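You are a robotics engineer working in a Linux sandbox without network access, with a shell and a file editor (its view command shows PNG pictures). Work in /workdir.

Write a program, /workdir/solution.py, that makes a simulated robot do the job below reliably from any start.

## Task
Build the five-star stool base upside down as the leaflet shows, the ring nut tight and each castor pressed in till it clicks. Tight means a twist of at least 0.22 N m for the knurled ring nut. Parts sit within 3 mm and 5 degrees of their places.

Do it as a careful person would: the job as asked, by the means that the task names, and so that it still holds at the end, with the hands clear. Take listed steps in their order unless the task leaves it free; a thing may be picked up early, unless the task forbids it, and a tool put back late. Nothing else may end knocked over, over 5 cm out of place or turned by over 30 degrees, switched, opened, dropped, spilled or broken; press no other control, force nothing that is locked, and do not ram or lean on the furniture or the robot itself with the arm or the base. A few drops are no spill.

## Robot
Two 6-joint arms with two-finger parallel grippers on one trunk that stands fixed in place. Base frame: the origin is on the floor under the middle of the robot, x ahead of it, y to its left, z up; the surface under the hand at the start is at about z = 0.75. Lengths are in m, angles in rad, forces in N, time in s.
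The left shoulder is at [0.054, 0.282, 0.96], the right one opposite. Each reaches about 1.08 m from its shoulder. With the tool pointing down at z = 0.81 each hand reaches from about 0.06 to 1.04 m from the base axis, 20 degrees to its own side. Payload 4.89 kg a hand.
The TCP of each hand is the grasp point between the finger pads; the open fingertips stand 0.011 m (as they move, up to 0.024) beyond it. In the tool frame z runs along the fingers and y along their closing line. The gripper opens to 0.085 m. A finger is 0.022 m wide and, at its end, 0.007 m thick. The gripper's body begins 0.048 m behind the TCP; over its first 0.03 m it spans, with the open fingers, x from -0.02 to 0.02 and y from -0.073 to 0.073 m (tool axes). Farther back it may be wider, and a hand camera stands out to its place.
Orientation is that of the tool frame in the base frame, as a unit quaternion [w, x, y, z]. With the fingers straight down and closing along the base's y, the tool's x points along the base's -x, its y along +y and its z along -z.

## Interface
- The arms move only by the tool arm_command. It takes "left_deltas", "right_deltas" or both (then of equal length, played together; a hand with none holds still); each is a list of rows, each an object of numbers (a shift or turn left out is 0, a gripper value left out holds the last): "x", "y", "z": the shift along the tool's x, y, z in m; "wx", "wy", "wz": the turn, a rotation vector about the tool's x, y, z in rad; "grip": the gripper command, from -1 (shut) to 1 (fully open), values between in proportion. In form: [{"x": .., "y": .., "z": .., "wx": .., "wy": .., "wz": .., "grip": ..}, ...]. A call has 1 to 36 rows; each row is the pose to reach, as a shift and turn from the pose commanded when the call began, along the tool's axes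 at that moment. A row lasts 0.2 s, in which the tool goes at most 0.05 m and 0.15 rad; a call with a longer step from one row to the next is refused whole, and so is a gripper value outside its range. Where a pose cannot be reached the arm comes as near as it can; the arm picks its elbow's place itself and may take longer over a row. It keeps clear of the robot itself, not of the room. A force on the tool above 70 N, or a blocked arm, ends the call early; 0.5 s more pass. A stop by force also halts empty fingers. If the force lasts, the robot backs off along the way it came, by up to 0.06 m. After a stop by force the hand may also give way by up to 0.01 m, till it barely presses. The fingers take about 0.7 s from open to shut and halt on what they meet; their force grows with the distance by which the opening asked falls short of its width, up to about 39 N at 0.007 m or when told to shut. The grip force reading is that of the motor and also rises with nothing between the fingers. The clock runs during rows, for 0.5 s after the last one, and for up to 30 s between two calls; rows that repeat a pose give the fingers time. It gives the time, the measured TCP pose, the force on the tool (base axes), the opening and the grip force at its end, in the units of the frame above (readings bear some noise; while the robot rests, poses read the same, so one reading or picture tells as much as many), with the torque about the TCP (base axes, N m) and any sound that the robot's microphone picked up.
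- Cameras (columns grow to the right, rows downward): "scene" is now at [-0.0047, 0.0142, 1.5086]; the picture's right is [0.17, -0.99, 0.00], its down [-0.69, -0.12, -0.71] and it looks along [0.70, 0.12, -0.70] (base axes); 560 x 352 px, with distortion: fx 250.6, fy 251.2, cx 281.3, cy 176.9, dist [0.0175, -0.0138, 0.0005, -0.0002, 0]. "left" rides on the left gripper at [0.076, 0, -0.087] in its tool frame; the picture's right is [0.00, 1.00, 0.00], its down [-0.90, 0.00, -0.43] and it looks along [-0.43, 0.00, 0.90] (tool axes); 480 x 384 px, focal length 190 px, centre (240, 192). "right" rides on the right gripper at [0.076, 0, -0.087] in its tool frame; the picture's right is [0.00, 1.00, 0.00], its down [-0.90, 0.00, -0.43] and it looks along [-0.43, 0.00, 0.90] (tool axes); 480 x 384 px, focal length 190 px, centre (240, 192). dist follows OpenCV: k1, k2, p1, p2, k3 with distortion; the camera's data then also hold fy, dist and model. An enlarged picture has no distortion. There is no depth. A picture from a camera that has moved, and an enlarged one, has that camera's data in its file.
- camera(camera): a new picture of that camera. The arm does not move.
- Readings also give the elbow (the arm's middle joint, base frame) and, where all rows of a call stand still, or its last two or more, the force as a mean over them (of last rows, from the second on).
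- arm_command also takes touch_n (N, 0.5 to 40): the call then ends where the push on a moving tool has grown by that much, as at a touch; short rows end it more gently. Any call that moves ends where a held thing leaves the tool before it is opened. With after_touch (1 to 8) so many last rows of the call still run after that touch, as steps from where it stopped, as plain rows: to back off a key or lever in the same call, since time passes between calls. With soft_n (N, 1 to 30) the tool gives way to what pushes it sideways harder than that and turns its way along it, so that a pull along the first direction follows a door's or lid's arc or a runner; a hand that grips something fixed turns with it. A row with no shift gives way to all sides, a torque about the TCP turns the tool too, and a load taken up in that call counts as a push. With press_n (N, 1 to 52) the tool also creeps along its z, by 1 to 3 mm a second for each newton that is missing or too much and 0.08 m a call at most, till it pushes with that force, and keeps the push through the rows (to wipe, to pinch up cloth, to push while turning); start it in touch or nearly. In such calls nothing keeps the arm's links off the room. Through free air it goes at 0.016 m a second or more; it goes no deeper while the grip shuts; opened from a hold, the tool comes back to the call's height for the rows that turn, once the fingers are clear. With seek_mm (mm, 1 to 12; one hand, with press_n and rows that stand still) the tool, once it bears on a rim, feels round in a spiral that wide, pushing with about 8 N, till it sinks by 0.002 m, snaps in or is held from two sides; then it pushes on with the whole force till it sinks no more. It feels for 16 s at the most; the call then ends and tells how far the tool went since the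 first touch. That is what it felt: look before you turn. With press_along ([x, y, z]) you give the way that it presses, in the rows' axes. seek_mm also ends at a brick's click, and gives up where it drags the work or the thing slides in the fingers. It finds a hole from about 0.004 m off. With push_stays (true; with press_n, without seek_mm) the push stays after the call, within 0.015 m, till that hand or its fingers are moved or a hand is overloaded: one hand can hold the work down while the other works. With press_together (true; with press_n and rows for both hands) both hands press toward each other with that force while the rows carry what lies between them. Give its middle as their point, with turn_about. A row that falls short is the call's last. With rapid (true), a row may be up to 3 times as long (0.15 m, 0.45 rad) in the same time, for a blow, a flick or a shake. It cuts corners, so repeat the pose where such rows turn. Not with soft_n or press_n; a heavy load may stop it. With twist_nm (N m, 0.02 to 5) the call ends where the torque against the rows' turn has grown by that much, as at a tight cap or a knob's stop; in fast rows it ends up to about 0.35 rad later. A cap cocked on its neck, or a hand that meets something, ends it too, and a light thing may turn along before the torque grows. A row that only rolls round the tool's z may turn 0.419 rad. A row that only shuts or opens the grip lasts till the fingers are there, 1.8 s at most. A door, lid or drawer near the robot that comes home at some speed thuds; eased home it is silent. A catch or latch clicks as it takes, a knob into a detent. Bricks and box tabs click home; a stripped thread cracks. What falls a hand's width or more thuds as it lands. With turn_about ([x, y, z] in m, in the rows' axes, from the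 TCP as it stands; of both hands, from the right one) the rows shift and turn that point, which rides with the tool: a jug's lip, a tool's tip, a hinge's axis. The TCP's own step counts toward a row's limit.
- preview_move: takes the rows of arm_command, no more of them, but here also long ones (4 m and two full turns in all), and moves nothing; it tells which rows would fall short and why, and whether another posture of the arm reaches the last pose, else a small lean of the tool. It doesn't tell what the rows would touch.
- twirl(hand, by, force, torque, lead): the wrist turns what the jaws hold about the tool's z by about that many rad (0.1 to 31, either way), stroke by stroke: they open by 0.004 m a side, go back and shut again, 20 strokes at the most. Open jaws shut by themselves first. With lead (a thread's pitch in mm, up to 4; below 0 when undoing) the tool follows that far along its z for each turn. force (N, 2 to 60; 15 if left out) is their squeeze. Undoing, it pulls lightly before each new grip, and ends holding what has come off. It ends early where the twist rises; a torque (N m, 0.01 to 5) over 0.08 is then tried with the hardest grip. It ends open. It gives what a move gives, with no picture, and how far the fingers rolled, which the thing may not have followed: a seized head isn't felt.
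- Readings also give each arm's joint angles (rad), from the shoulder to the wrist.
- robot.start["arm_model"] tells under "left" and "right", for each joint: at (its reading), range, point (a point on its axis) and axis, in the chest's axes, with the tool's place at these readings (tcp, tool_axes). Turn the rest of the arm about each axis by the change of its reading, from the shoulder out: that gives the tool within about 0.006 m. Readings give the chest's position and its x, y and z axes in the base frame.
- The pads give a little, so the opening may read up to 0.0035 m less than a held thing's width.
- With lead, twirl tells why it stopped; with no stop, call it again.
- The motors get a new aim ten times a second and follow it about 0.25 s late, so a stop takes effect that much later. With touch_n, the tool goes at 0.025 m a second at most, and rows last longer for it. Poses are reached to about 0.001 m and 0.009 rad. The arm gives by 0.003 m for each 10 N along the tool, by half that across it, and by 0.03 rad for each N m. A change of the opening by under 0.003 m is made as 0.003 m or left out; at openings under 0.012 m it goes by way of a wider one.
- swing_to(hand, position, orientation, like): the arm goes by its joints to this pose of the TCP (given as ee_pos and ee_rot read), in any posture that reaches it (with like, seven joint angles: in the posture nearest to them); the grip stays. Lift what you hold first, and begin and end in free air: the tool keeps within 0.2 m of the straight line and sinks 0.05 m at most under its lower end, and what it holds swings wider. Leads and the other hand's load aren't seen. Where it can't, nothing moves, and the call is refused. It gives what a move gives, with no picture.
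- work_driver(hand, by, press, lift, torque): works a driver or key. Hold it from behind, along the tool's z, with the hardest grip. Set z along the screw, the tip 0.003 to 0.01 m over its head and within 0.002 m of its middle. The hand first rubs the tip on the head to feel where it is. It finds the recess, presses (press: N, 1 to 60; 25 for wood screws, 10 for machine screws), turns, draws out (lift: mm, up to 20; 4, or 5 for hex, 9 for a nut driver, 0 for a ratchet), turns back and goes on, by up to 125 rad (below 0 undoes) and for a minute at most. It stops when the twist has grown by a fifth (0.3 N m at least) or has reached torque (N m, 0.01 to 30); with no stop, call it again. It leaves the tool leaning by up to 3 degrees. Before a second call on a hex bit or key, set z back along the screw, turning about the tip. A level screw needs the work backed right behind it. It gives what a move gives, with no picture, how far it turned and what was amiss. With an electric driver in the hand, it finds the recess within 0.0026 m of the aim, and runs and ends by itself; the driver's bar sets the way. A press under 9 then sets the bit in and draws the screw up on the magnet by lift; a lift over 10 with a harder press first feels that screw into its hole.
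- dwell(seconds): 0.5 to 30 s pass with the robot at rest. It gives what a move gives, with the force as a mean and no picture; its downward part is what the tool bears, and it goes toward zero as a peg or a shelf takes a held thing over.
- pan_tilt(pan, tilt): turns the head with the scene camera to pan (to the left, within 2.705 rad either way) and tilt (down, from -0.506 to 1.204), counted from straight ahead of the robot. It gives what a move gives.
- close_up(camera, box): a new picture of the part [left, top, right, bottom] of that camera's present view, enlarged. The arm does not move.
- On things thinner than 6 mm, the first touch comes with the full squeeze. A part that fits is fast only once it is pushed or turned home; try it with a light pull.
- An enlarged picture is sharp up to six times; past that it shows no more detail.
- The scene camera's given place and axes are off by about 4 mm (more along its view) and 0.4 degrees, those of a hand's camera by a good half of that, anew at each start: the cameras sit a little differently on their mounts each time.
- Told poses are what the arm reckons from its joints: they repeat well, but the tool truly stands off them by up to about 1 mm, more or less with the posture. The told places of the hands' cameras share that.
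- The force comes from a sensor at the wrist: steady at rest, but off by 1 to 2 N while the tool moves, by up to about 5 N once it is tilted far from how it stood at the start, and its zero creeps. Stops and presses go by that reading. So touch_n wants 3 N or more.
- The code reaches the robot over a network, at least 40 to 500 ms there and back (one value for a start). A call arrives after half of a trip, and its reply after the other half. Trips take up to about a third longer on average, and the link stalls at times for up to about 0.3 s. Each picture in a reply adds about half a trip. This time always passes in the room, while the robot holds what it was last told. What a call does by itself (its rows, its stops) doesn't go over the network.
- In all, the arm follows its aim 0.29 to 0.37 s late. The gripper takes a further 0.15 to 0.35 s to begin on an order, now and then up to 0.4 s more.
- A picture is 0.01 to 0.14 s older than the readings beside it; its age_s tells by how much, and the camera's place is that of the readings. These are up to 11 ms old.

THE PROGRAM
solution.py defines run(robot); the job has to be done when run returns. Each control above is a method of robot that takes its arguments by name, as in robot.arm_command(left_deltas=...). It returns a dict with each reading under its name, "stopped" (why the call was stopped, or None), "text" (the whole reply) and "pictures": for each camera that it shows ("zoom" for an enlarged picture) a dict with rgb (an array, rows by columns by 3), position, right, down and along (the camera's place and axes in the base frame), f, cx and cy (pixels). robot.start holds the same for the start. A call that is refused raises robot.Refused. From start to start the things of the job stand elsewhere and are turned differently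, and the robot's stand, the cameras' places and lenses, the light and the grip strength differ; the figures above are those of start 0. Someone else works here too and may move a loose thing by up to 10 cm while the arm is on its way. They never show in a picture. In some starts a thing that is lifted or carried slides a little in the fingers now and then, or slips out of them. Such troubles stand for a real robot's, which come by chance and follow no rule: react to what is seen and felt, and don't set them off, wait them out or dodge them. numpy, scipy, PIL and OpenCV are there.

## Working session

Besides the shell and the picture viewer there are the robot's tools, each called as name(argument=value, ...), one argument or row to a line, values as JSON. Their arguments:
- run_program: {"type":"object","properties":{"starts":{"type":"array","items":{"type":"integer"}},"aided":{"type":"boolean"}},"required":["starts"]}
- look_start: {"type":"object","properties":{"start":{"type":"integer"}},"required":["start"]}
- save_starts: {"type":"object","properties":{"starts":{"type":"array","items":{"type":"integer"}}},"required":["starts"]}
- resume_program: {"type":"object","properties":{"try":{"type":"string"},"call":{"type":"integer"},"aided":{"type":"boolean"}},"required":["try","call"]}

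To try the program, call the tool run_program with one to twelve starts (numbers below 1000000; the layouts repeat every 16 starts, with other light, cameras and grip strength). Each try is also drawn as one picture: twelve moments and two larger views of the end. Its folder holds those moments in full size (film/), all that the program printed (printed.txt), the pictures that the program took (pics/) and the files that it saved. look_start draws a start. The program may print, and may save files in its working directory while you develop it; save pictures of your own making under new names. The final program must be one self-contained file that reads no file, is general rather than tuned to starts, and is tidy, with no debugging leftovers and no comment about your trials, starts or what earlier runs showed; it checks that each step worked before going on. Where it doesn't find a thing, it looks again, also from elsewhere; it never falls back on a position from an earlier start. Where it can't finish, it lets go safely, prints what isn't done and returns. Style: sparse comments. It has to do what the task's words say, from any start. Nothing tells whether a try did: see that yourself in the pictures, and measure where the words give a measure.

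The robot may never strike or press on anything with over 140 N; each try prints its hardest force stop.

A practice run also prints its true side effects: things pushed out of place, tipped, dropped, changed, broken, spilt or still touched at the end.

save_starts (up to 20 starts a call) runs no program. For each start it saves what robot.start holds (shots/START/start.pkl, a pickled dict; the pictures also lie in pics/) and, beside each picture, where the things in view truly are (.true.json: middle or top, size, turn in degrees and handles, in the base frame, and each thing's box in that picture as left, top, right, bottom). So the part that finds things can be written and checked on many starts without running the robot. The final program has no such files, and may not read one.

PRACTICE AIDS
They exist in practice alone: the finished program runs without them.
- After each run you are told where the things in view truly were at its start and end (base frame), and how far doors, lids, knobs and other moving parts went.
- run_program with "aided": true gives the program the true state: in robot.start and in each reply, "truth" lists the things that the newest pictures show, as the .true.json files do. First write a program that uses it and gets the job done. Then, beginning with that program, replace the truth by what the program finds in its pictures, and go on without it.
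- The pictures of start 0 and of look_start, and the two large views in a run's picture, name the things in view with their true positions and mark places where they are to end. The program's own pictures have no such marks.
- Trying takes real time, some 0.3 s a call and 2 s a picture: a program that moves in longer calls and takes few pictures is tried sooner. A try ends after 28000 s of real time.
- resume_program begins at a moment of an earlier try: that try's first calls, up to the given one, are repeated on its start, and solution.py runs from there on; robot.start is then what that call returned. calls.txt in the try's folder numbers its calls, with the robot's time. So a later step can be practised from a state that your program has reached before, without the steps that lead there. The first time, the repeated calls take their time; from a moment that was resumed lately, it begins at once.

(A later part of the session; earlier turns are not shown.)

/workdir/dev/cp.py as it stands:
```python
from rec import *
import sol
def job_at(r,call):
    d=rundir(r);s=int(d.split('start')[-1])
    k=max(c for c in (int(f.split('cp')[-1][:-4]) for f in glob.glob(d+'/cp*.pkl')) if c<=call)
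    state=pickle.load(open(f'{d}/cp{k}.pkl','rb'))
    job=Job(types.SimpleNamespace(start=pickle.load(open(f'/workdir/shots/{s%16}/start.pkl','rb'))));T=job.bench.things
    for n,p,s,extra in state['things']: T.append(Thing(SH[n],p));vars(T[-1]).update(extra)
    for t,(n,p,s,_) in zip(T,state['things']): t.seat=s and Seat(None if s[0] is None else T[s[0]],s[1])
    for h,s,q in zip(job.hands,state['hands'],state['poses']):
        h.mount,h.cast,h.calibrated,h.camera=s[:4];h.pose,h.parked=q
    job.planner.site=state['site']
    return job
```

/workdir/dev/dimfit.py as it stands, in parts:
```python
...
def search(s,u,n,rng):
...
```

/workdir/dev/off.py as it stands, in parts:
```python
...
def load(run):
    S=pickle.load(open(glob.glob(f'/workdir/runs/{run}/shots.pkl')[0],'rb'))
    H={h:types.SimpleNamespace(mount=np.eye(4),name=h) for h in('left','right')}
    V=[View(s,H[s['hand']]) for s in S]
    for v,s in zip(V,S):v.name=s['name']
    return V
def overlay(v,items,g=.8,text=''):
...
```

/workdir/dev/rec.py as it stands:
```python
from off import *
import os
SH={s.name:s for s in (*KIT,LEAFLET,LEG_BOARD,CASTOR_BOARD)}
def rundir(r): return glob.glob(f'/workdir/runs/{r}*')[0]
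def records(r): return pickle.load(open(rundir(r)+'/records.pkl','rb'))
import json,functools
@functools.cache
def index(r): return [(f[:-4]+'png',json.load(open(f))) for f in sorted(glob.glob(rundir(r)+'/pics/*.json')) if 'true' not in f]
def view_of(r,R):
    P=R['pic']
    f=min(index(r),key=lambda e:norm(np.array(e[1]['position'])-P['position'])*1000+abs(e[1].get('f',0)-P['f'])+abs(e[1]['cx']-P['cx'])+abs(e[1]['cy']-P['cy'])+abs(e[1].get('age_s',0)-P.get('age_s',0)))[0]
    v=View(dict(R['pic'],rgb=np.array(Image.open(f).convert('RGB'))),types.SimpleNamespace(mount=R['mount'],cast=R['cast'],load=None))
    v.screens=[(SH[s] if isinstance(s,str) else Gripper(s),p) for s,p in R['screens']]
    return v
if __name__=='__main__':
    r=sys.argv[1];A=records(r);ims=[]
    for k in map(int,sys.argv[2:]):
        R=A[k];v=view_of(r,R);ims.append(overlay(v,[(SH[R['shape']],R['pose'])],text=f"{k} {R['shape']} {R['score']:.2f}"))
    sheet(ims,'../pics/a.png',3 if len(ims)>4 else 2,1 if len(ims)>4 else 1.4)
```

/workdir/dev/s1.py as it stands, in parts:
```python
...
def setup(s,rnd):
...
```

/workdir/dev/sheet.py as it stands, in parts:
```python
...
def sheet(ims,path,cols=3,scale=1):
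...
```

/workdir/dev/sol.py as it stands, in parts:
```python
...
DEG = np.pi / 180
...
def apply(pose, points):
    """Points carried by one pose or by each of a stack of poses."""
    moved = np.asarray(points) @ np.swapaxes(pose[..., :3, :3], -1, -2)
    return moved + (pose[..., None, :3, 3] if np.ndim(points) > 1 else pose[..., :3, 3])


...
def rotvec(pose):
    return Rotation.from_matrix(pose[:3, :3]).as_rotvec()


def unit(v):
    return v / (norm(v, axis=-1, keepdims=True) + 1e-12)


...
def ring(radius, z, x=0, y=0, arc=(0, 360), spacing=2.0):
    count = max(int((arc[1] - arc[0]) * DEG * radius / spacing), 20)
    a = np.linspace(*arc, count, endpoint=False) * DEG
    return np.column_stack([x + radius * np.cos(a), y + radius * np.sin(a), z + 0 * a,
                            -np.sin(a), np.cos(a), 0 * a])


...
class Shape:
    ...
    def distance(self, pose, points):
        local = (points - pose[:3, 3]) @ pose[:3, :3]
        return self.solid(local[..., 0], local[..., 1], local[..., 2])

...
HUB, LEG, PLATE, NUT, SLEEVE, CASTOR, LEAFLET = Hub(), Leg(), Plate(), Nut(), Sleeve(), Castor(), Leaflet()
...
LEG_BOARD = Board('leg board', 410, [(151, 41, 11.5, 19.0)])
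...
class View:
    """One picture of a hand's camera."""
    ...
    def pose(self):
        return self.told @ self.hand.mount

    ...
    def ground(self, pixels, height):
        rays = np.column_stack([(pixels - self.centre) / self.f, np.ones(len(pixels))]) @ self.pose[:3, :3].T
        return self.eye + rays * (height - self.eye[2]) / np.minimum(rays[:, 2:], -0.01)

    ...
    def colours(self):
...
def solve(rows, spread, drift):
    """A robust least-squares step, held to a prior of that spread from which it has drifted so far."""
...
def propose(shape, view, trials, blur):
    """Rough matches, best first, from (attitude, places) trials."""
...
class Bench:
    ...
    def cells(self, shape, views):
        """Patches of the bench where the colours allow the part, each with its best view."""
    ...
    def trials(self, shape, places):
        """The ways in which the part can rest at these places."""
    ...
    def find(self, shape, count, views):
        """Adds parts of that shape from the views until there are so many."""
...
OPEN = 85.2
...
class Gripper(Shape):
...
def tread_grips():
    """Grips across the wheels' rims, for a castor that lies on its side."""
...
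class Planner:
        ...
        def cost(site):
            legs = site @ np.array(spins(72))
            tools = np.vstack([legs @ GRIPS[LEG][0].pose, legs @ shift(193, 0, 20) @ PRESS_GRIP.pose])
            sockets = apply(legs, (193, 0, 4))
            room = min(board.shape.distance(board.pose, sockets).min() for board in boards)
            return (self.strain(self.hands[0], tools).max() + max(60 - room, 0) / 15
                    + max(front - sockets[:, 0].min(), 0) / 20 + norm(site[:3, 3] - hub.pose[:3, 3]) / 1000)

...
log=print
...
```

View /workdir/pics/a.png

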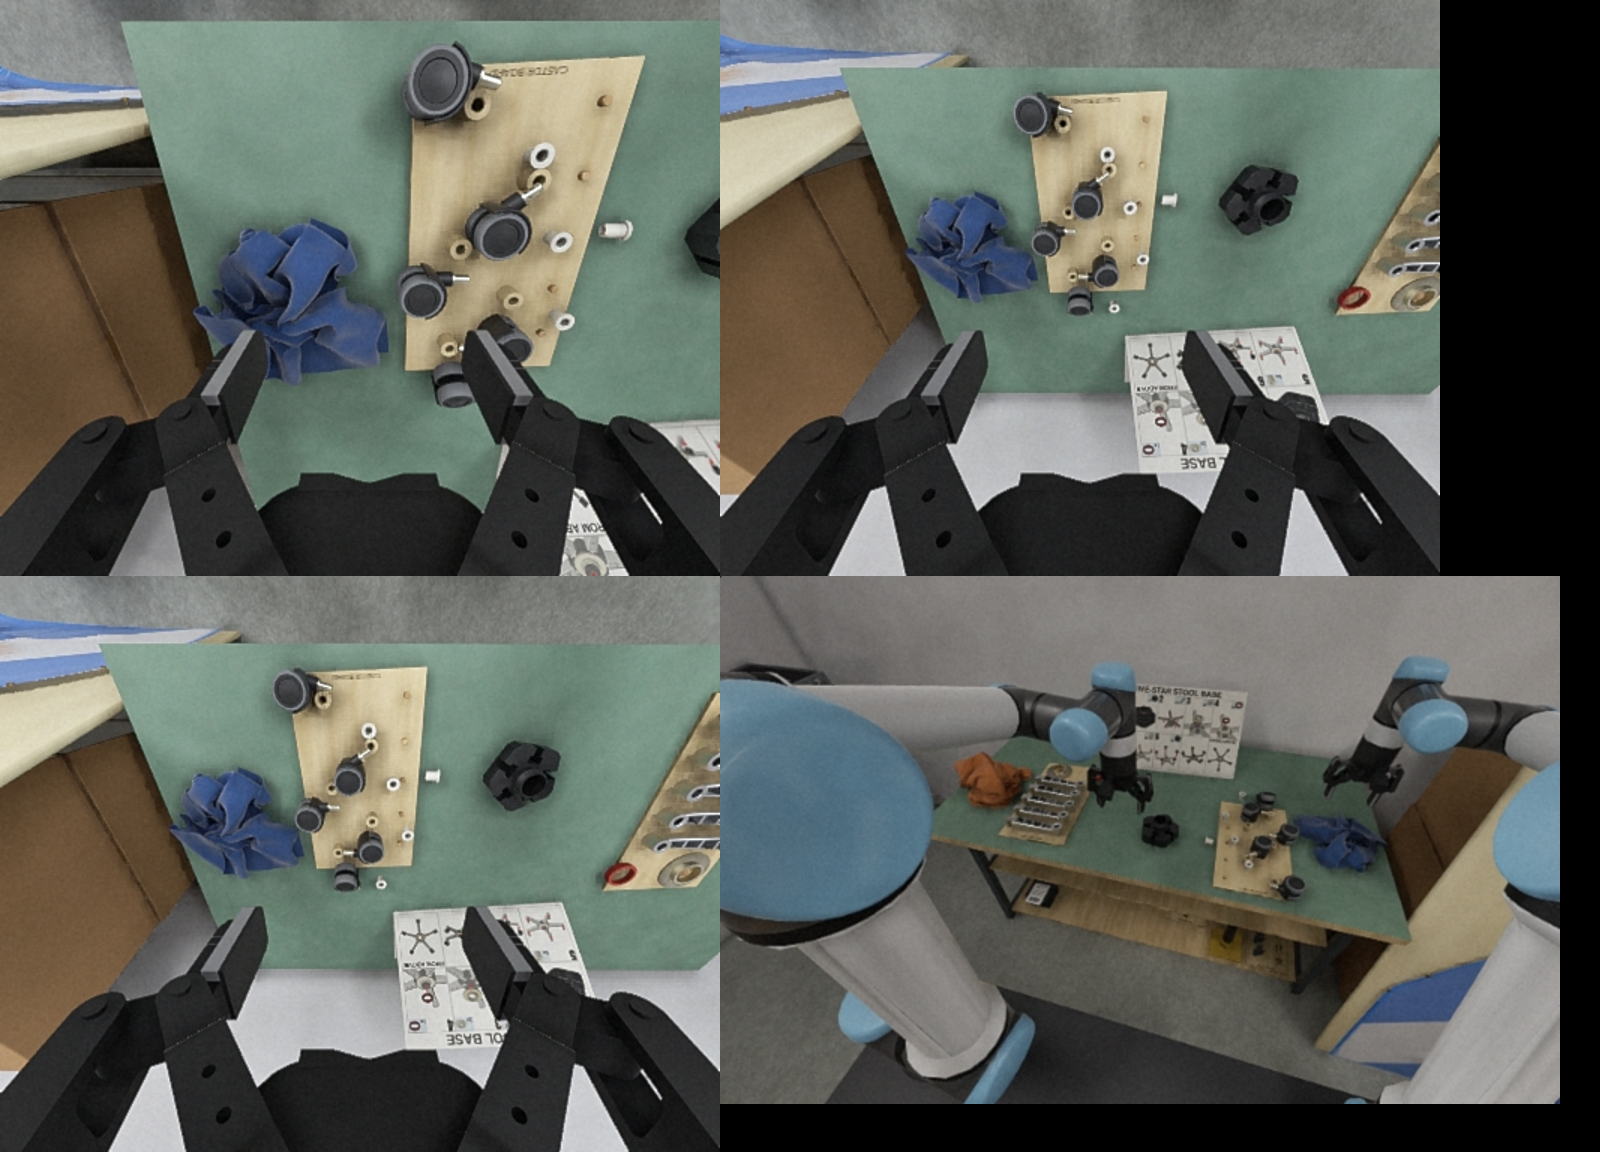

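```bash
cd /workdir/dev; cat > t9.py <<'EOF'
from s1 import *
import json
from rec import SH
def ray(f,u,v):
    J=json.load(open('/workdir/runs/019_start20/pics/'+f+'.json'))
    d=np.array(J['along'])+np.array(J['right'])*(u/1.5-J['cx'])/J['f']+np.array(J['down'])*(v/1.5-J['cy'])/J['f']
    return np.array(J['position'])*1000,d
def plane(f,a,b):
    o,d=ray(f,*a);n=unit(np.cross(d,ray(f,*b)[1]));return n,n@o
A=plane('000_scene',(596,469),(805,192))
for B in plane('009_right',(152,141),(0,196)),plane('000_right',(150,130),(0,177)),plane('050_right',(130,141),(0,187)):
  print([np.linalg.solve([A[0],B[0],Z],[A[1],B[1],z]).round() for z in (0,600,1100)])
for f,u,v,z in (('009_right',248,57,0),('000_scene',596,469,0),('009_right',122,68,750),('000_right',123,21,750),('000_scene',690,365,750)):
    o,d=ray(f,u,v);print(f,(o+d*(z-o[2])/d[2]).round())
for s in range(16,32):
    job,W,T=setup(s,0);F={n:p for n,p in pickle.load(open(f'/workdir/dev/found/{s}_0.pkl','rb'))}
    v=[w for w in W if w.hand.name=='right'][0]
    m=cv2.morphologyEx(np.uint8(v.colours['green']),cv2.MORPH_OPEN,np.ones((3,3)))
    n,lab,st,_=cv2.connectedComponentsWithStats(m);m=lab==1+st[1:,4].argmax()
    P=v.ground(np.argwhere(m)[:,::-1]*1.0,750);B=F['castor board'];L=apply(inv(B),P)
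    print(s,B[:2,3].round(),round(rotvec(B)[2]/DEG,1),'edge',np.percentile(P[:,1],.3).round(),np.percentile(L[:,1],.3).round(),'front',np.percentile(L[:,0],.3).round(),(inv(B)@F['leg board'])[:2,3].round(),(inv(B)@F['leaflet'])[:2,3].round())
EOF
python3 t9.py
```

```text
[array([ 649., -684.,    0.]), array([ 650., -593.,  600.]), array([ 652., -517., 1100.])]
[array([ 462., -550.,    0.]), array([ 599., -556.,  600.]), array([ 713., -561., 1100.])]
[array([ 632., -672.,    0.]), array([ 644., -589.,  600.]), array([ 655., -519., 1100.])]
009_right [ 473. -546.    0.]
000_scene [ 478. -561.    0.]
009_right [ 534. -503.  750.]
000_right [ 533. -504.  750.]
000_scene [ 531. -513.  750.]
16 [ 747. -162.] -1.1 edge -560.0 -399.0 front -218.0 [  9. 687.] [321. 437.]
17 [ 760. -115.] -0.0 edge -510.0 -395.0 front -224.0 [ 29. 686.] [317. 414.]
18 [ 760. -215.] -0.1 edge -609.0 -394.0 front -223.0 [  9. 690.] [323. 335.]
19 [ 764. -117.] 4.2 edge -507.0 -400.0 front -247.0 [ 56. 690.] [308. 272.]
20 [ 752. -122.] 2.5 edge -509.0 -392.0 front -226.0 [ 70. 676.] [328. 278.]
21 [ 759. -216.] -0.2 edge -610.0 -395.0 front -224.0 [ 22. 669.] [317. 408.]
22 [ 752. -119.] 4.2 edge -508.0 -400.0 front -234.0 [ 87. 669.] [355. 311.]
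23 [ 760. -165.] 0.1 edge -558.0 -393.0 front -223.0 [ 12. 690.] [300. 243.]
24 [760. -65.] 0.0 edge -457.0 -392.0 front -224.0 [ 35. 694.] [293. 308.]
25 [ 760. -115.] 0.1 edge -507.0 -392.0 front -224.0 [  2. 687.] [310. 294.]
26 [ 760. -115.] 0.1 edge -508.0 -393.0 front -224.0 [ 13. 672.] [272. 308.]
27 [ 760. -115.] -0.0 edge -506.0 -391.0 front -223.0 [ 23. 690.] [313. 286.]
28 [ 765. -215.] 0.0 edge -608.0 -393.0 front -228.0 [  6. 691.] [320. 296.]
29 [ 759. -115.] -0.1 edge -506.0 -391.0 front -223.0 [ 28. 677.] [307. 249.]
30 [759. -16.] -0.2 edge -411.0 -396.0 front -224.0 [ 12. 694.] [304. 318.]
31 [ 760. -115.] -0.1 edge -507.0 -392.0 front -223.0 [ 10. 690.] [289. 352.]
```

```bash
cd /workdir; awk -F'[][ ]' '$2>=294 && $2<=340' runs/019_start23/log.txt | cut -c1-200 | grep -v "^\[3[12][0-9].*leg"; echo; awk -F'[][ ]' '$2>=280 && $2<=365' runs/019_start24/log.txt | cut -c1-200 | grep -v cand
```

```text
[295 t564 c100]   see#99 sleeve 0.91 moved [-1.11  0.44 -1.47] [-0.03 -0.27 -0.13] at [563.1  -93.82 756.96] tilt 80.39
[295 t564 c101] carry sleeve right cost 6.38 [548.32 -93.26 759.46] to seat [570.1   69.84 762.92] tilts 50.39 30.0
[298 t570 c101]   grip 22.1 23 [-0.6  0.1 -0.9]
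[301 t575 c101]   see#100 sleeve 0.92 moved [-0.7  -0.24 -0.26] [-0.47  1.37  0.03] at [568.84  70.06 798.21] tilt 1.45
[301 t575 c101]   see#101 leg 0.32 moved [-0.77  4.73  0.  ] [-0.    0.    3.64] at [723.31 190.76 749.12] tilt 0.0
[301 t575 c101] SETBACK the leg is not where it was
[303 t582 c101]    STOP arm_command stopped in row 1 (right hand): TOUCH
[320 t602 c102]   star 0.75 [-0.37 -0.14  0.  ] 0.0
[320 t602 c112]   cand castor [ 981. -166.  773.] 90 0.67
[322 t620 c112]   see#107 sleeve 0.94 moved [ 0.93 -0.04  0.16] [0.42 0.64 0.6 ] at [564.01 -93.68 756.96] tilt 79.74
[322 t620 c112] carry sleeve left cost 8.54 [549.25 -93.3  759.63] to seat [569.67  69.71 762.94] tilts 49.74 30.0
[325 t625 c112]   grip 22.1 23 [-1.6  0.3  0. ]
[328 t630 c113]   see#108 sleeve 0.87 moved [-0.98 -0.35 -0.05] [ 0.73  0.98 -0.96] at [568.14  69.25 799.18] tilt 1.18
[328 t630 c113]   off [ 1.02 -0.2  35.9 ] [-1.17 -0.13 -0.  ]
[332 t634 c113]   see#110 sleeve 0.87 moved [-0.05 -0.34 -0.14] [ 0.12  0.01 -0.02] at [566.55  69.36 787.73] tilt 0.07
[332 t634 c113]   see#111 leg 0.92 moved [ 0.72 -0.03  0.31] [-0.    0.   -0.23] at [726.97 178.63 749.78] tilt 0.0
[332 t634 c113]   off [-1.12 -0.32 24.15] [-0.03 -0.06  0.  ]
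[334 t637 c113]   enter [-0.15 -0.39 17.23] [-3.4 -0.6  6.6] -2.4
[336 t638 c113]   see#112 sleeve 0.87 moved [-0.28  0.37  0.07] [-0.06  0.07  0.64] at [567.62  69.73 787.38] tilt 0.05
[336 t638 c113]   see#113 leg 0.9 moved [0.05 0.87 0.13] [-0.    0.    0.43] at [726.52 180.23 749.9 ] tilt 0.0
[336 t638 c113]   off [-0.43 -0.34 23.67] [ 0.01 -0.05  0.  ]
[338 t640 c113]   enter [-0.29 -0.5  17.72] [-2.8 -1.1  7.4] -2.1
[340 t641 c114]   see#114 sleeve 0.86 moved [-0.11 -0.18  0.01] [ 0.06 -0.04 -0.02] at [567.92  70.26 787.99] tilt 0.02
[340 t641 c114]   see#115 leg 0.91 moved [ 0.17 -0.48  0.02] [ 0.    0.   -0.31] at [727.06 179.23 749.92] tilt 0.0
[340 t641 c114]   off [-0.07  0.34 24.25] [-0.02  0.02 -0.  ]

[281 t565 c92]   see#100 sleeve 0.87 moved [-0.05  0.21 -0.02] [ 0.11 -0.11  0.55] at [564.26 179.09 786.45] tilt 0.2
[281 t565 c92]   see#101 leg 0.87 moved [-0.07 -0.09  0.05] [-0.    0.   -0.12] at [727.48 281.48 748.57] tilt 0.0
[281 t565 c92]   off [ 0.    0.6  24.07] [ 0.03 -0.19  0.  ]
[283 t568 c92]   enter [ 0.2  -0.4  13.37] [0.  0.4 0.2] -0.1
[284 t570 c92]    STOP arm_command stopped in row 1 (left hand): TOUCH
[284 t570 c92]   down [-0.17 -0.26  6.27] [-0.1  0.5  0.6]
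[287 t573 c92]   see#102 sleeve 0.96 moved [-0.16 -0.09 -0.13] [-0. -0.  0.] at [564.1  178.39 762.25] tilt 0.0
[287 t573 c92]   see#103 sleeve 0.96 moved [-0.27  0.1  -0.82] [ 0.    0.   -0.02] at [563.99 178.59 761.55] tilt 0.0
[289 t581 c93]   see#104 sleeve 0.89 moved [ 1.97 -1.42 -1.72] [-0.2  -0.69 -0.63] at [566.57  21.46 756.27] tilt 79.93
[289 t581 c93] carry sleeve left cost 7.39 [551.92  23.38 758.89] to seat [778.04  95.32 762.18] tilts 29.93 50.0
[292 t587 c93]   grip 22.8 23 [ 1.2 -0.1 -0.8]
[295 t594 c94]   see#105 sleeve 0.86 moved [-0.57 -2.13  0.15] [-18.22   6.39  -0.97] at [775.68  88.28 799.73] tilt 19.28
[295 t594 c94]   see#106 leg 0.93 moved [ 2.14 -1.4  -0.01] [ 0.    0.   -2.78] at [735.47 281.61 748.37] tilt 0.0
[295 t594 c94]   off [-0.97 -4.78 37.56] [  3.85 -18.89  -0.  ]
[297 t596 c94]   see#107 sleeve 0.89 moved [ 0.35 -0.2  -0.77] [-0.25 -1.02  0.06] at [777.45  93.36 785.93] tilt 1.18
[297 t596 c94]   see#108 leg 0.87 moved [1.19 0.64 0.01] [-0.   -0.   -0.96] at [738.61 282.66 748.38] tilt 0.0
[297 t596 c94]   off [ 0.84 -0.08 23.75] [ 0.94  0.72 -0.  ]
[299 t600 c94]   enter [ 0.45 -0.93 17.6 ] [-3.5  1.5  8.5] 0.5
[301 t601 c94]   see#109 sleeve 0.93 moved [ 0.08 -0.17 -0.71] [-0.15 -2.34  0.03] at [777.3   92.56 784.98] tilt 1.99
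[301 t601 c94]   see#110 leg 0.94 moved [-0.42 -0.14  0.07] [-0.   -0.    0.37] at [737.44 282.37 748.46] tilt 0.0
[301 t601 c94]   off [ 0.63 -0.84 22.72] [ 1.93  0.49 -0.  ]
[303 t604 c94]   enter [-0.03  0.19 17.12] [-1.9  0.8  6.3] -0.1
[305 t605 c94]   see#111 sleeve 0.88 moved [0.1  0.03 0.67] [0.08 0.45 0.01] at [776.43  93.65 786.45] tilt 0.36
[305 t605 c94]   see#112 leg 0.92 moved [-0.18 -0.13  0.03] [-0.   -0.    0.27] at [736.7  282.12 748.49] tilt 0.0
[305 t605 c94]   off [-0.41  0.31 24.16] [-0.36 -0.05 -0.  ]
[308 t609 c94]   enter [-0.69  1.24 17.89] [-1.9  1.2  8.8] 0.1
[310 t610 c95]   see#113 sleeve 0.88 moved [-1.24  0.79  0.1 ] [3.17 9.49 0.74] at [772.26  96.8  786.42] tilt 10.03
[310 t610 c95]   see#114 leg 0.91 moved [0.15 0.35 0.01] [-0.   -0.   -0.14] at [737.14 282.53 748.5 ] tilt 0.0
[310 t610 c95]   off [-4.54  3.15 24.12] [-9.85 -1.89 -0.  ]
[312 t612 c95]   see#115 sleeve 0.89 moved [ 0.31 -0.62  0.82] [-2.44 -3.54 -0.01] at [778.14  92.6  787.78] tilt 4.34
[312 t612 c95]   see#116 leg 0.81 moved [-0.86 -0.36  0.02] [-0.   -0.    0.83] at [734.62 281.81 748.52] tilt 0.0
[312 t612 c95]   off [ 1.15 -0.92 25.46] [ 4.33 -0.18 -0.  ]
[316 t617 c95]   enter [ 0.02 -1.59 17.64] [-3.   1.6  9. ] -0.1
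[317 t618 c95] SETBACK a sleeve would not go in
[319 t626 c95]    STOP arm_command stopped in row 1 (left hand): TOUCH
[336 t648 c96]   star 0.78 [-0.16 -0.09  0.  ] 0.0
[336 t648 c96]   see#117 leg 0.73 moved [0.83 1.83 0.05] [-0.   -0.    0.67] at [733.95 283.24 748.57] tilt 0.0
[336 t648 c96]   see#118 leg 0.85 moved [2.16 2.04 0.02] [-0.    0.    0.58] at [728.85 284.42 748.59] tilt 0.0
[336 t648 c96]   see#119 leg 0.78 moved [-0.08  0.72  0.01] [-0.   -0.    0.29] at [730.15 280.78 748.91] tilt 0.0
[336 t648 c96]   see#120 leg 0.84 moved [ 2.61 -0.27  0.02] [0.   0.   0.25] at [730.4  284.51 748.8 ] tilt 0.0
[336 t648 c96]   see#121 leg 0.76 moved [ 1.14 -1.09  0.01] [0.   0.   0.08] at [731.65 283.38 748.88] tilt 0.0
[338 t657 c100]   see#122 sleeve 0.91 moved [ 2.06 -1.66 -1.8 ] [-0.18 -0.37 -0.65] at [570.55  18.8  756.39] tilt 79.99
[338 t657 c100] carry sleeve left cost 10.22 [555.91  20.79 758.99] to seat [778.51  95.45 762.37] tilts 49.99 30.0
[341 t664 c100]   grip 21.9 23 [ 1.5 -1.2 -1.7]
[344 t670 c100]   see#123 sleeve 0.89 moved [ 0.94  0.35 -0.6 ] [ 6.4  -8.13 -0.22] at [781.93  97.23 799.18] tilt 10.62
[344 t670 c100]   see#124 leg 0.92 moved [-0.57 -1.42  0.01] [-0.   -0.   -0.84] at [735.06 282.2  748.58] tilt 0.0
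[344 t670 c100]   off [ 5.05  3.44 36.8 ] [ 1.09 10.56 -0.  ]
[346 t672 c100]   see#125 sleeve 0.93 moved [0.55 0.71 0.21] [-0.56 -0.28  0.  ] at [777.    93.8  786.87] tilt 0.66
[346 t672 c100]   see#126 leg 0.85 moved [0.18 0.02 0.  ] [ 0.  -0.  -0.3] at [735.86 282.36 748.58] tilt 0.0
[346 t672 c100]   off [ 0.33  0.07 24.49] [ 0.6  -0.28  0.  ]
[350 t677 c101]   enter [ 0.22  0.05 18.83] [-1.7  1.1 11.8] 0.2
[352 t678 c101]   see#127 sleeve 0.9 moved [-1.51 -1.37 -0.3 ] [-5.78  9.53  0.73] at [773.    91.19 786.32] tilt 11.22
[352 t678 c101]   see#128 leg 0.88 moved [ 0.07 -0.04  0.01] [-0. -0. -0.] at [735.94 282.32 748.59] tilt 0.0
[352 t678 c101]   off [-3.74 -2.49 23.93] [ -2.15 -11.01  -0.  ]
[354 t680 c101]   see#129 sleeve 0.91 moved [ 0.91 -0.08  1.01] [-2.72 -8.43  0.69] at [780.01  92.56 787.01] tilt 9.06
[354 t680 c101]   see#130 leg 0.9 moved [0.2  0.09 0.  ] [-0.   -0.   -0.08] at [736.3  282.45 748.59] tilt 0.0
[354 t680 c101]   off [ 3.17 -1.19 24.62] [ 8.07  4.12 -0.  ]
[358 t684 c101]   see#131 sleeve 0.9 moved [ 0.11 -0.06 -0.73] [-0.01  0.07  0.  ] at [776.36  93.8  785.7 ] tilt 0.38
[358 t684 c101]   see#132 leg 0.89 moved [-8.21 -2.21  0.13] [-0.   -0.    6.44] at [715.31 276.74 748.72] tilt 0.0
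[358 t684 c101]   off [-0.38  0.03 23.18] [-0.33  0.18 -0.  ]
[361 t688 c101]   enter [-0.4  -0.4  18.49] [-2.1  0.8 12. ] -0.4
[363 t690 c101]   see#133 sleeve 0.91 moved [ 0.07 -0.05 -0.04] [ 0.63 -0.44  0.  ] at [776.81  93.76 785.99] tilt 0.74
[363 t690 c101]   see#134 leg 0.89 moved [ 0.1  -0.1   0.07] [-0.   -0.   -0.09] at [715.59 276.7  748.79] tilt 0.0
[363 t690 c101]   off [ 0.09  0.12 23.4 ] [0.08 0.74 0.  ]
```

```bash
cd /workdir; cat > stats.py <<'EOF'
import sys,glob,re,collections
S=collections.defaultdict(list)
for f in sorted(sum((glob.glob(f'runs/{a}*/log.txt') for a in sys.argv[1:]),[])):
    cur=None
    for l in open(f):
        m=re.search(r'\[(\d+) .*carry (.*) (left|right) cost.* to (seat|spot).*tilts (\S+) (\S+)',l)
        if m:
            cur=[f.split('/')[1].replace('_start',':')+'@'+m[1],0]
            if m[4]=='seat': S[m[2],m[3],round(float(m[6])/10)*10].append(cur)
        elif ' enter ' in l: cur[1]+=1
for k in sorted(S): print(k,len(S[k]),[f'{a}x{n}' for a,n in S[k] if n>1])
EOF
python3 stats.py 017 018 019; cd dev; python3 rec.py 019_start23 100 101 111 113
```

```text
('castor', 'left', 0) 1 []
('castor', 'left', 40) 1 []
('castor', 'left', 50) 14 []
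('castor', 'right', 0) 8 []
('castor', 'right', 50) 12 []
('leg', 'left', 0) 50 ['019:24@122x2']
('retaining plate', 'left', 0) 10 []
('retaining plate', 'left', 20) 1 []
('retaining plate', 'left', 30) 1 []
('ring nut', 'left', 0) 4 []
('ring nut', 'left', 10) 5 []
('ring nut', 'left', 20) 1 []
('sleeve', 'left', 0) 28 ['019:25@279x2']
('sleeve', 'left', 10) 9 []
('sleeve', 'left', 30) 4 ['019:23@322x3', '019:24@338x4']
('sleeve', 'left', 50) 1 ['019:24@289x4']
('sleeve', 'right', 0) 4 []
('sleeve', 'right', 10) 1 []
('sleeve', 'right', 20) 2 []
('sleeve', 'right', 30) 1 []
('sleeve', 'right', 50) 1 []
```

View /workdir/pics/a.png

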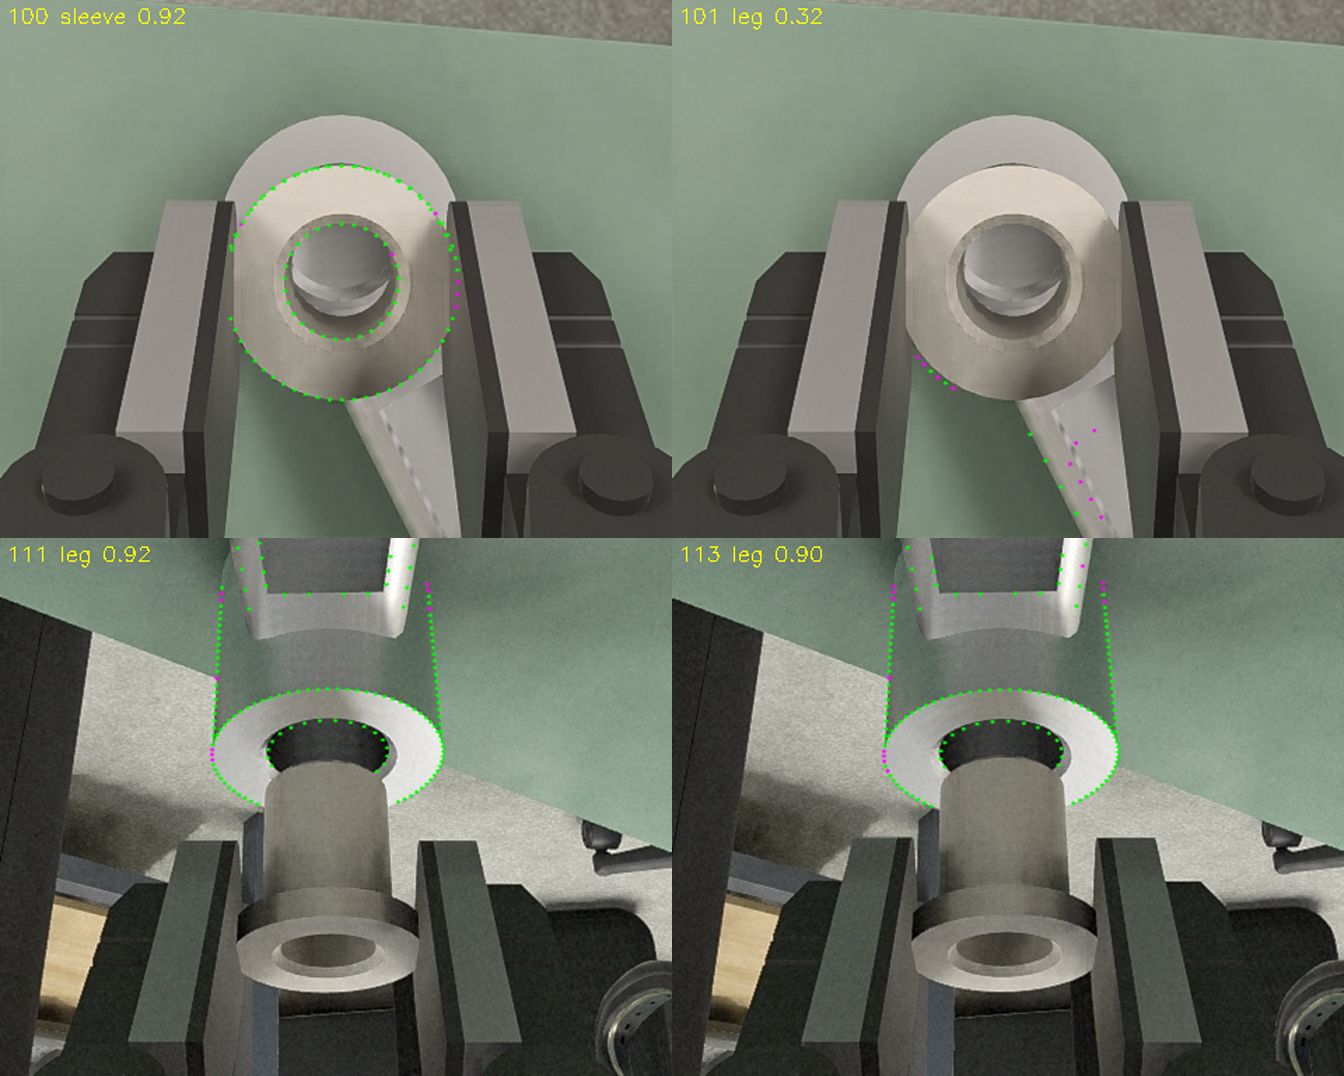

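```bash
cd /workdir; awk -F'[][ ]' '$2>=139 && $2<=192 || $2>=299' runs/019_start22/log.txt | cut -c1-180 | grep -v "see#.* leg\|twist"; cd dev; cat > shots.py <<'EOF'
"""views of a run between two robot times (via pics' order)"""
from cp import *
def pics(r):
    d=rundir(r);out=[]
    for f,J in index(r): out.append((f,J))
    return out
if __name__=='__main__':
    for f,J in pics(sys.argv[1])[-45:]: print(f.split('/')[-1],{k:v for k,v in J.items() if k not in('right','down','along','cx','cy')})
EOF
python3 shots.py 019_start22 | tail -12 | cut -c1-200
```

```text
[139 t285 c82]   see#44 retaining plate 0.95 moved [ 1.1   1.16 -2.04] [0. 0. 0.] at [938.22 611.1  757.83] tilt 0.0
[139 t285 c82] carry retaining plate left cost 1.73 [938.22 611.1  767.83] to seat [720.99 218.85 784.85] tilts 0.0 0.0
[142 t291 c82]   grip 55.9 55.4 [-0.2 -1.  -0.1]
[144 t295 c82]    STOP arm_command stopped in row 10 (left hand): the held thing left the tool; the commanded pose is now the measured one
[144 t295 c82] SETBACK the way was not clear, or the part slipped
[158 t309 c83]   cand leaflet [1091.  218.  767.] 0 0.92
[161 t317 c85]   star 0.84 [ 1.49 -0.3   0.  ] 0.0
[161 t317 c88]   cand retaining plate [858. 471. 770.] 0 0.93
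[163 t326 c88]   see#50 retaining plate 0.94 moved [ 1.38  0.61 -2.75] [-0.  0. -0.] at [859.79 471.86 757.64] tilt 0.0
[163 t326 c88] carry retaining plate left cost 1.26 [859.79 471.86 767.64] to seat [722.48 218.55 784.85] tilts 0.0 0.0
[166 t332 c88]   grip 55.1 55.4 [ 0.6 -0.4 -0.4]
[168 t335 c88]    STOP arm_command stopped in row 5 (left hand): the held thing left the tool; the commanded pose is now the measured one
[168 t335 c88] SETBACK the way was not clear, or the part slipped
[185 t356 c90]   star 0.84 [0.07 0.27 0.  ] 0.0
[185 t356 c93]   cand retaining plate [858. 472. 770.] 0 0.95
[187 t364 c93]   see#56 retaining plate 0.94 moved [ 1.27 -0.8  -2.62] [-0.  0. -0.] at [859.51 471.48 757.33] tilt 0.0
[187 t364 c93] carry retaining plate left cost 4.32 [859.51 471.48 767.33] to seat [722.55 218.82 784.85] tilts 0.0 0.0
[190 t370 c93]   grip 54.8 55.4 [ 0.3 -0.6  2.2]
[300 t560 c102]   see#96 sleeve 0.93 moved [ 0.91 -1.8  -2.26] [0.   0.   0.03] at [ 594.09 -137.39  756.6 ] tilt 0.0
[300 t560 c103] carry sleeve left cost 1.23 [ 594.09 -137.39  771.6 ] to seat [916.43 215.74 762.57] tilts 10.0 10.0
[303 t566 c103]   grip 22.9 23 [ 0.3 -0.1 -1.1]
[305 t569 c103]    STOP arm_command stopped in row 8 (left hand): the held thing left the tool; the commanded pose is now the measured one
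[305 t569 c103] SETBACK the way was not clear, or the part slipped
[322 t589 c104]   star 0.76 [ 0.17 -0.02  0.  ] 0.0
[322 t589 c108]   cand sleeve [ 510. -449.  760.] 89 0.66
[324 t599 c108]   see#102 sleeve 0.93 moved [ 1.3   0.82 -1.67] [ 0.   -0.    3.26] at [984.27  -9.83 747.96] tilt 0.0
[324 t599 c108] carry sleeve left cost 3.0 [984.27  -9.83 762.96] to seat [917.04 215.92 762.6 ] tilts 30.0 30.0
[327 t605 c108]   grip 22.9 23 [0.5 0.8 0.1]
[330 t608 c108]   see#103 sleeve 0.85 moved [-0.55 -0.02 -0.62] [ 0.05 -0.01  0.01] at [916.82 216.59 798.04] tilt 0.24
[330 t608 c108]   off [-0.31  0.66 35.45] [-0.11  0.21  0.  ]
[332 t610 c109]   see#105 sleeve 0.82 moved [0.32 0.13 0.16] [-0.03 -0.18  3.6 ] at [917.84 215.57 787.06] tilt 0.5
[332 t610 c109]   off [ 0.4  -0.35 24.24] [-0.23 -0.45  0.  ]
[334 t613 c109]   enter [ 0.13  0.18 13.43] [ 1.   0.7 -0.8] -0.5
[335 t614 c109]    STOP arm_command stopped in row 1 (left hand): TOUCH
[335 t614 c109]   down [0.13 0.2  6.31] [-0.3  0.7  1.3]
[338 t616 c109]   see#107 sleeve 0.97 moved [-0.41  0.8  -0.28] [0. 0. 0.] at [917.02 216.72 762.55] tilt 0.0
[338 t616 c109]   see#108 sleeve 0.96 moved [ 0.47  0.58 -1.18] [ 0. -0. -0.] at [917.9  216.5  761.64] tilt 0.0
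[341 t626 c109]   see#109 sleeve 0.33 moved [-3.67 -2.57 -2.31] [ -6.36 -88.66   2.85] at [ 506.59 -451.11  743.15] tilt 0.0
[343 t631 c110] SETBACK a sleeve is not where it was
[358 t648 c111]   star 0.74 [-0.32 -0.07  0.  ] 0.0
[358 t648 c115]   cand sleeve [939. 199. 761.] 77 0.68
[360 t657 c115]   see#115 sleeve 0.96 moved [-21.69  17.45  16.02] [42.08 64.65 10.22] at [917.   216.37 761.56] tilt 0.0
[360 t657 c115] SETBACK no way to take a sleeve
[377 t676 c116]   star 0.76 [-0.16  0.07  0.  ] 0.0
[380 t690 c120]   see#121 castor 0.88 moved [-1.19  1.86  2.3 ] [0.21 0.31 0.74] at [ 967.75 -209.71  777.63] tilt 92.29
[380 t690 c122] carry castor right cost 5.43 [ 962.55 -149.68  778.74] to spot [720.87  58.74 774.5 ] tilts 21.65 30.0
[383 t699 c122]   grip 59.9 54.3 [2.4 0.  2.9]
[383 t699 c122] SETBACK the fingers missed a castor
[386 t707 c122] END real 912.39
403_left.png {'position': [0.5199, 0.4218, 1.2787], 'f': 190.2, 'age_s': 0.044}
404_zoom.png {'position': [0.5199, 0.4219, 1.2787], 'f': 533.0, 'age_s': 0.025}
405_zoom.png {'position': [0.5199, 0.4219, 1.2786], 'f': 528.2, 'age_s': 0.039}
406_zoom.png {'position': [0.5199, 0.422, 1.2786], 'f': 711.7, 'age_s': 0.03}
407_zoom.png {'position': [0.5199, 0.422, 1.2786], 'f': 707.0, 'age_s': 0.044}
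409_right.png {'position': [0.522, -0.2004, 1.2806], 'f': 190.2, 'age_s': 0.051}
410_zoom.png {'position': [0.5219, -0.2003, 1.2806], 'f': 529.1, 'age_s': 0.052}
411_zoom.png {'position': [0.5219, -0.2004, 1.2806], 'f': 531.8, 'age_s': 0.043}
412_zoom.png {'position': [0.5219, -0.2004, 1.2806], 'f': 705.9, 'age_s': 0.034}
413_zoom.png {'position': [0.5219, -0.2004, 1.2805], 'f': 708.9, 'age_s': 0.048}
416_zoom.png {'position': [0.6527, 0.2193, 1.1989], 'f': 303.6, 'age_s': 0.051}
419_zoom.png {'position': [0.8891, -0.2324, 0.9027], 'f': 410.5, 'age_s': 0.021}
```

```bash
cd /workdir/dev; cat > t9.py <<'EOF'
from cp import *
r='019_start22';A=records(r)
ims=[overlay(view_of(r,A[k]),[(SH[A[k]['shape']],A[k]['pose'])]) for k in (109,121)]
ims+=[np.array(Image.open(rundir(r)+f'/pics/{n}_zoom.png').convert('RGB')) for n in (411,413)]
sheet(ims,'../pics/a.png',2,1.5)
EOF
python3 t9.py
```

```text
(no output)
```

View /workdir/pics/a.png

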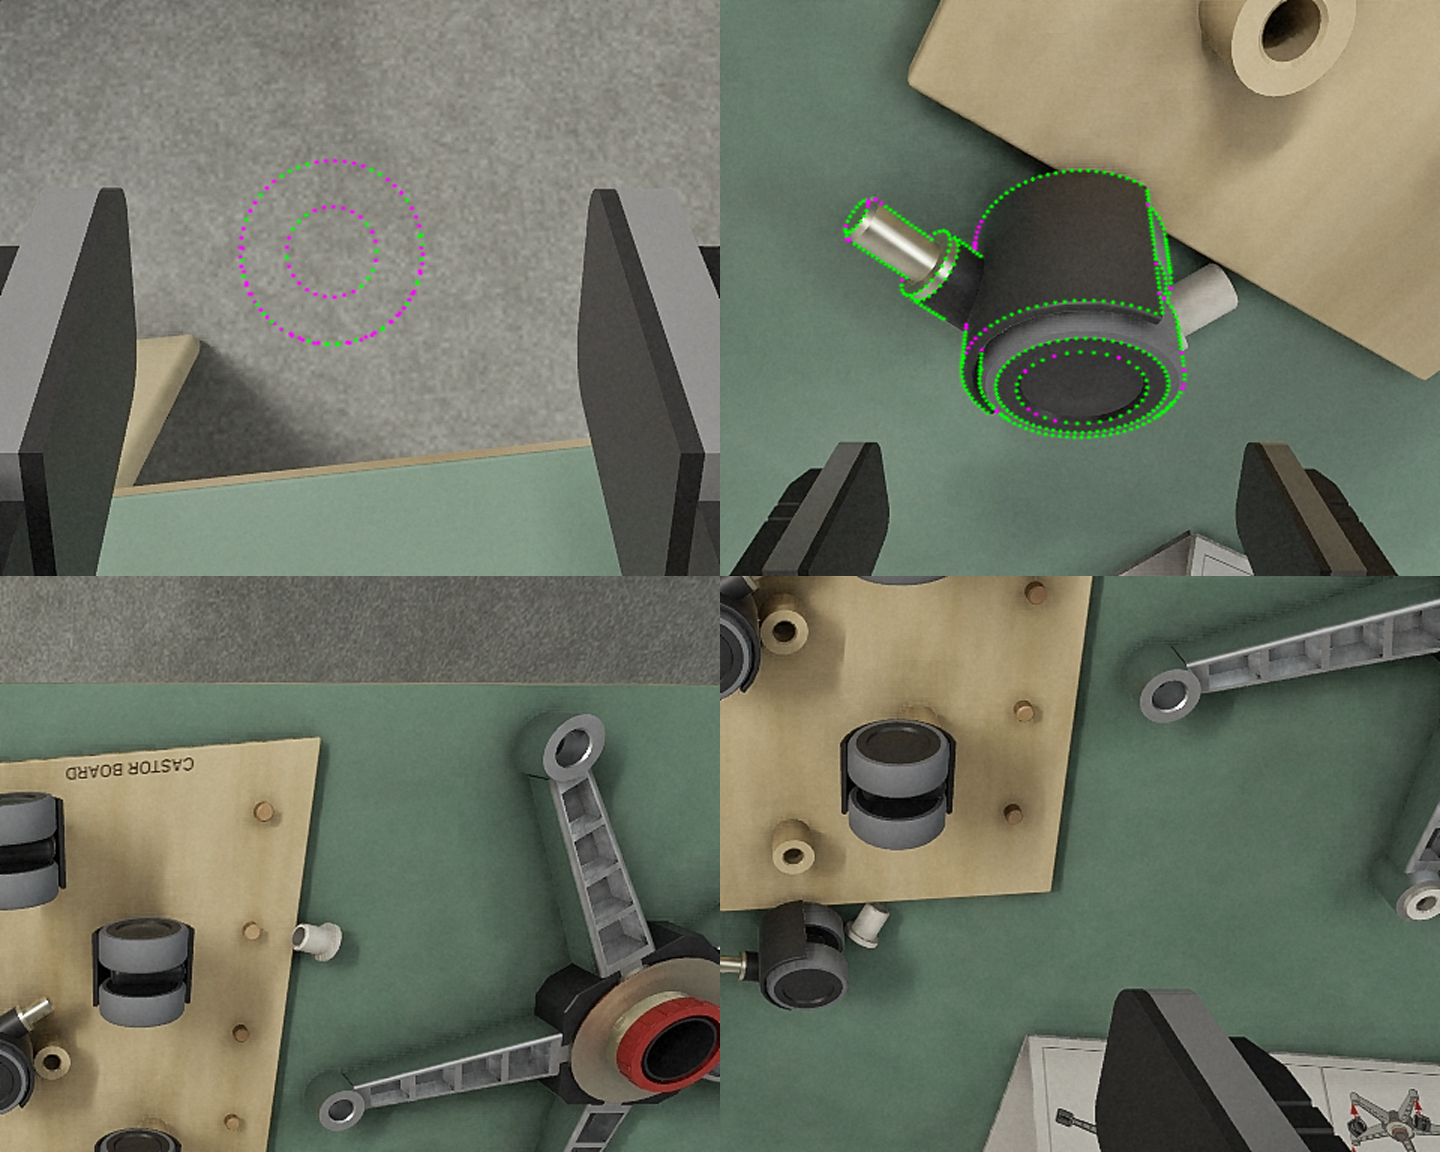

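```bash
cd /workdir/dev; export OMP_NUM_THREADS=1 OPENBLAS_NUM_THREADS=1; cat >> cp.py <<'EOF'
def pic_view(r,n,hand):
    f=glob.glob(rundir(r)+f'/pics/{n:03d}_*.png')[0];J=json.load(open(f[:-3]+'json'))
    v=View(dict(J,rgb=np.array(Image.open(f).convert('RGB'))),hand)
    v.screens=[(Gripper(OPEN),v.told@inv(hand.camera))]
    return v
def wides(r): return [(int(f.split('/')[-1][:3]),f.split('_')[-1][:-4]) for f,J in index(r) if 'zoom' not in f and '/000' not in f]
EOF
cat > t9.py <<'EOF'
from cp import *
P=np.vstack([ring(9,z)[:,:3] for z in range(19,42,2)]+[ring(5.4,z)[:,:3] for z in range(0,19,2)])
import collections
D=collections.defaultdict(list)
for g in tread_grips():
    y=g.pose[:3,1]*np.sign(g.pose[0,1]);D[round(np.arctan2(y[2],y[0])/DEG)].append(Gripper(g.width).distance(g.pose,P).min())
for k in sorted(D): print(k,np.unique(np.round(D[k])))
for r in '019_start22','018_start20','018_start21':
    job=job_at(r,60);b=job.bench
    for pair in (wides(r)[:2],wides(r)[2:4]):
        W=[pic_view(r,n,job.left if h=='left' else job.right) for n,h in pair]
        b.things=[];b.find(LEG_BOARD,1,W)
        for v,pl in b.cells(LEAFLET,W): 
            m=propose(LEAFLET,v,b.trials(LEAFLET,pl),4)[0]
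            print(v.hand.name,len(pl),apply(m.pose,LEAFLET.middle).round(),round(m.score,2),end='; ')
        print();b.find(LEAFLET,1,W)
EOF
python3 t9.py
```

```text
-60 [-3. -0.  1.  3.  4.  5.  6.  8.  9. 11.]
-40 [ 4.  5.  8. 10. 11. 12. 14. 15. 16. 17.]
-20 [ 5.  8.  9. 10. 12.]
0 [1. 3. 4. 5. 6. 7.]
20 [-5. -3. -2. -1.  0.  1.  2.]
40 [-7. -6. -5. -4. -3.]
60 [-7.]
  cand leg board [791. 555. 759.] 0 0.93
left 49 [1094.  220.  767.] 0.67; left 172 [1094.  260.  767.] 0.49; left 62 [1110.  404.  767.] 0.37; right 17 [1070. -460.  767.] 0.25; right 25 [1054.   -4.  767.] 0.27; right 194 [1078.  108.  767.] 0.43; 
  cand leaflet [1091.  218.  767.] 0 0.94
  cand leg board [790. 555. 759.] 0 0.92
left 13 [1094.  252.  767.] 0.48; left 171 [1094.  268.  767.] 0.48; left 63 [1110.  404.  767.] 0.34; right 53 [1118. -444.  767.] 0.27; right 24 [1054.   -4.  767.] 0.27; right 213 [1078.   76.  767.] 0.36; right 38 [1086.  156.  767.] 0.44; 
  cand leaflet [1094.  252.  767.] 0 0.48
  cand leaflet [1096.  274.  767.] 0 0.48
  cand leaflet [1087.  152.  767.] 0 0.44
  cand leaflet [1093.  286.  767.] 0 0.43
  cand leaflet [1081.  105.  767.] 0 0.38
  cand leaflet [1125.  241.  767.] 0 0.34
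  cand leaflet [1110.  404.  767.] 0 0.33
  cand leaflet [1110.  405.  767.] 0 0.33
  cand leaflet [1078.   76.  767.] 0 0.31
  cand leg board [794. 553. 759.] 0 0.91
left 2 [1022.  252.  767.] 0.15; left 19 [1022.  380.  767.] 0.23; left 150 [1078.  172.  767.] 0.81; left 224 [1070.  260.  767.] 0.45; left 34 [1046.  388.  767.] 0.37; left 9 [1030.  892.  767.] 0.13; right 28 [1070. -436.  767.] 0.12; right 73 [1094.  -36.  767.] 0.37; right 191 [1078.  116.  767.] 0.49; 
  cand leaflet [1076.  169.  767.] 0 0.91
  cand leg board [794. 554. 759.] 0 0.93
left 1 [1022.  220.  767.] 0.19; left 23 [1022.  380.  767.] 0.22; left 102 [1070.  196.  767.] 0.55; left 224 [1070.  260.  767.] 0.45; left 36 [1046.  388.  767.] 0.34; left 4 [1086.  892.  767.] 0.06; right 63 [1070. -404.  767.] 0.16; right 75 [1094.   -4.  767.] 0.35; right 206 [1078.  124.  767.] 0.52; right 40 [1078.  132.  767.] 0.49; 
  cand leaflet [1073.  196.  767.] 0 0.66
  cand leg board [784. 454. 759.] 0 0.93
left 32 [1022.  364.  767.] 0.36; left 15 [1022.  404.  767.] 0.38; left 131 [950. 820. 767.] 0.28; left 75 [1078.  228.  767.] 0.56; left 224 [1070.  260.  767.] 0.52; left 98 [1030.  396.  767.] 0.38; left 157 [1038.  884.  767.] 0.14; right 10 [1134.  -12.  767.] 0.22; right 120 [1110.  100.  767.] 0.41; 
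  cand leaflet [1082.  221.  767.] 0 0.66
  cand leg board [784. 454. 759.] 0 0.93
left 32 [1022.  364.  767.] 0.35; left 15 [1022.  404.  767.] 0.37; left 127 [942. 804. 767.] 0.28; left 35 [1070.  252.  767.] 0.58; left 224 [1054.  308.  767.] 0.56; left 99 [1030.  388.  767.] 0.4; left 147 [1134.  844.  767.] 0.17; right 10 [1126.  -12.  767.] 0.25; right 135 [1118.   92.  767.] 0.4; right 21 [1102.  140.  767.] 0.45; 
  cand leaflet [1079.  188.  767.] 0 0.8
```

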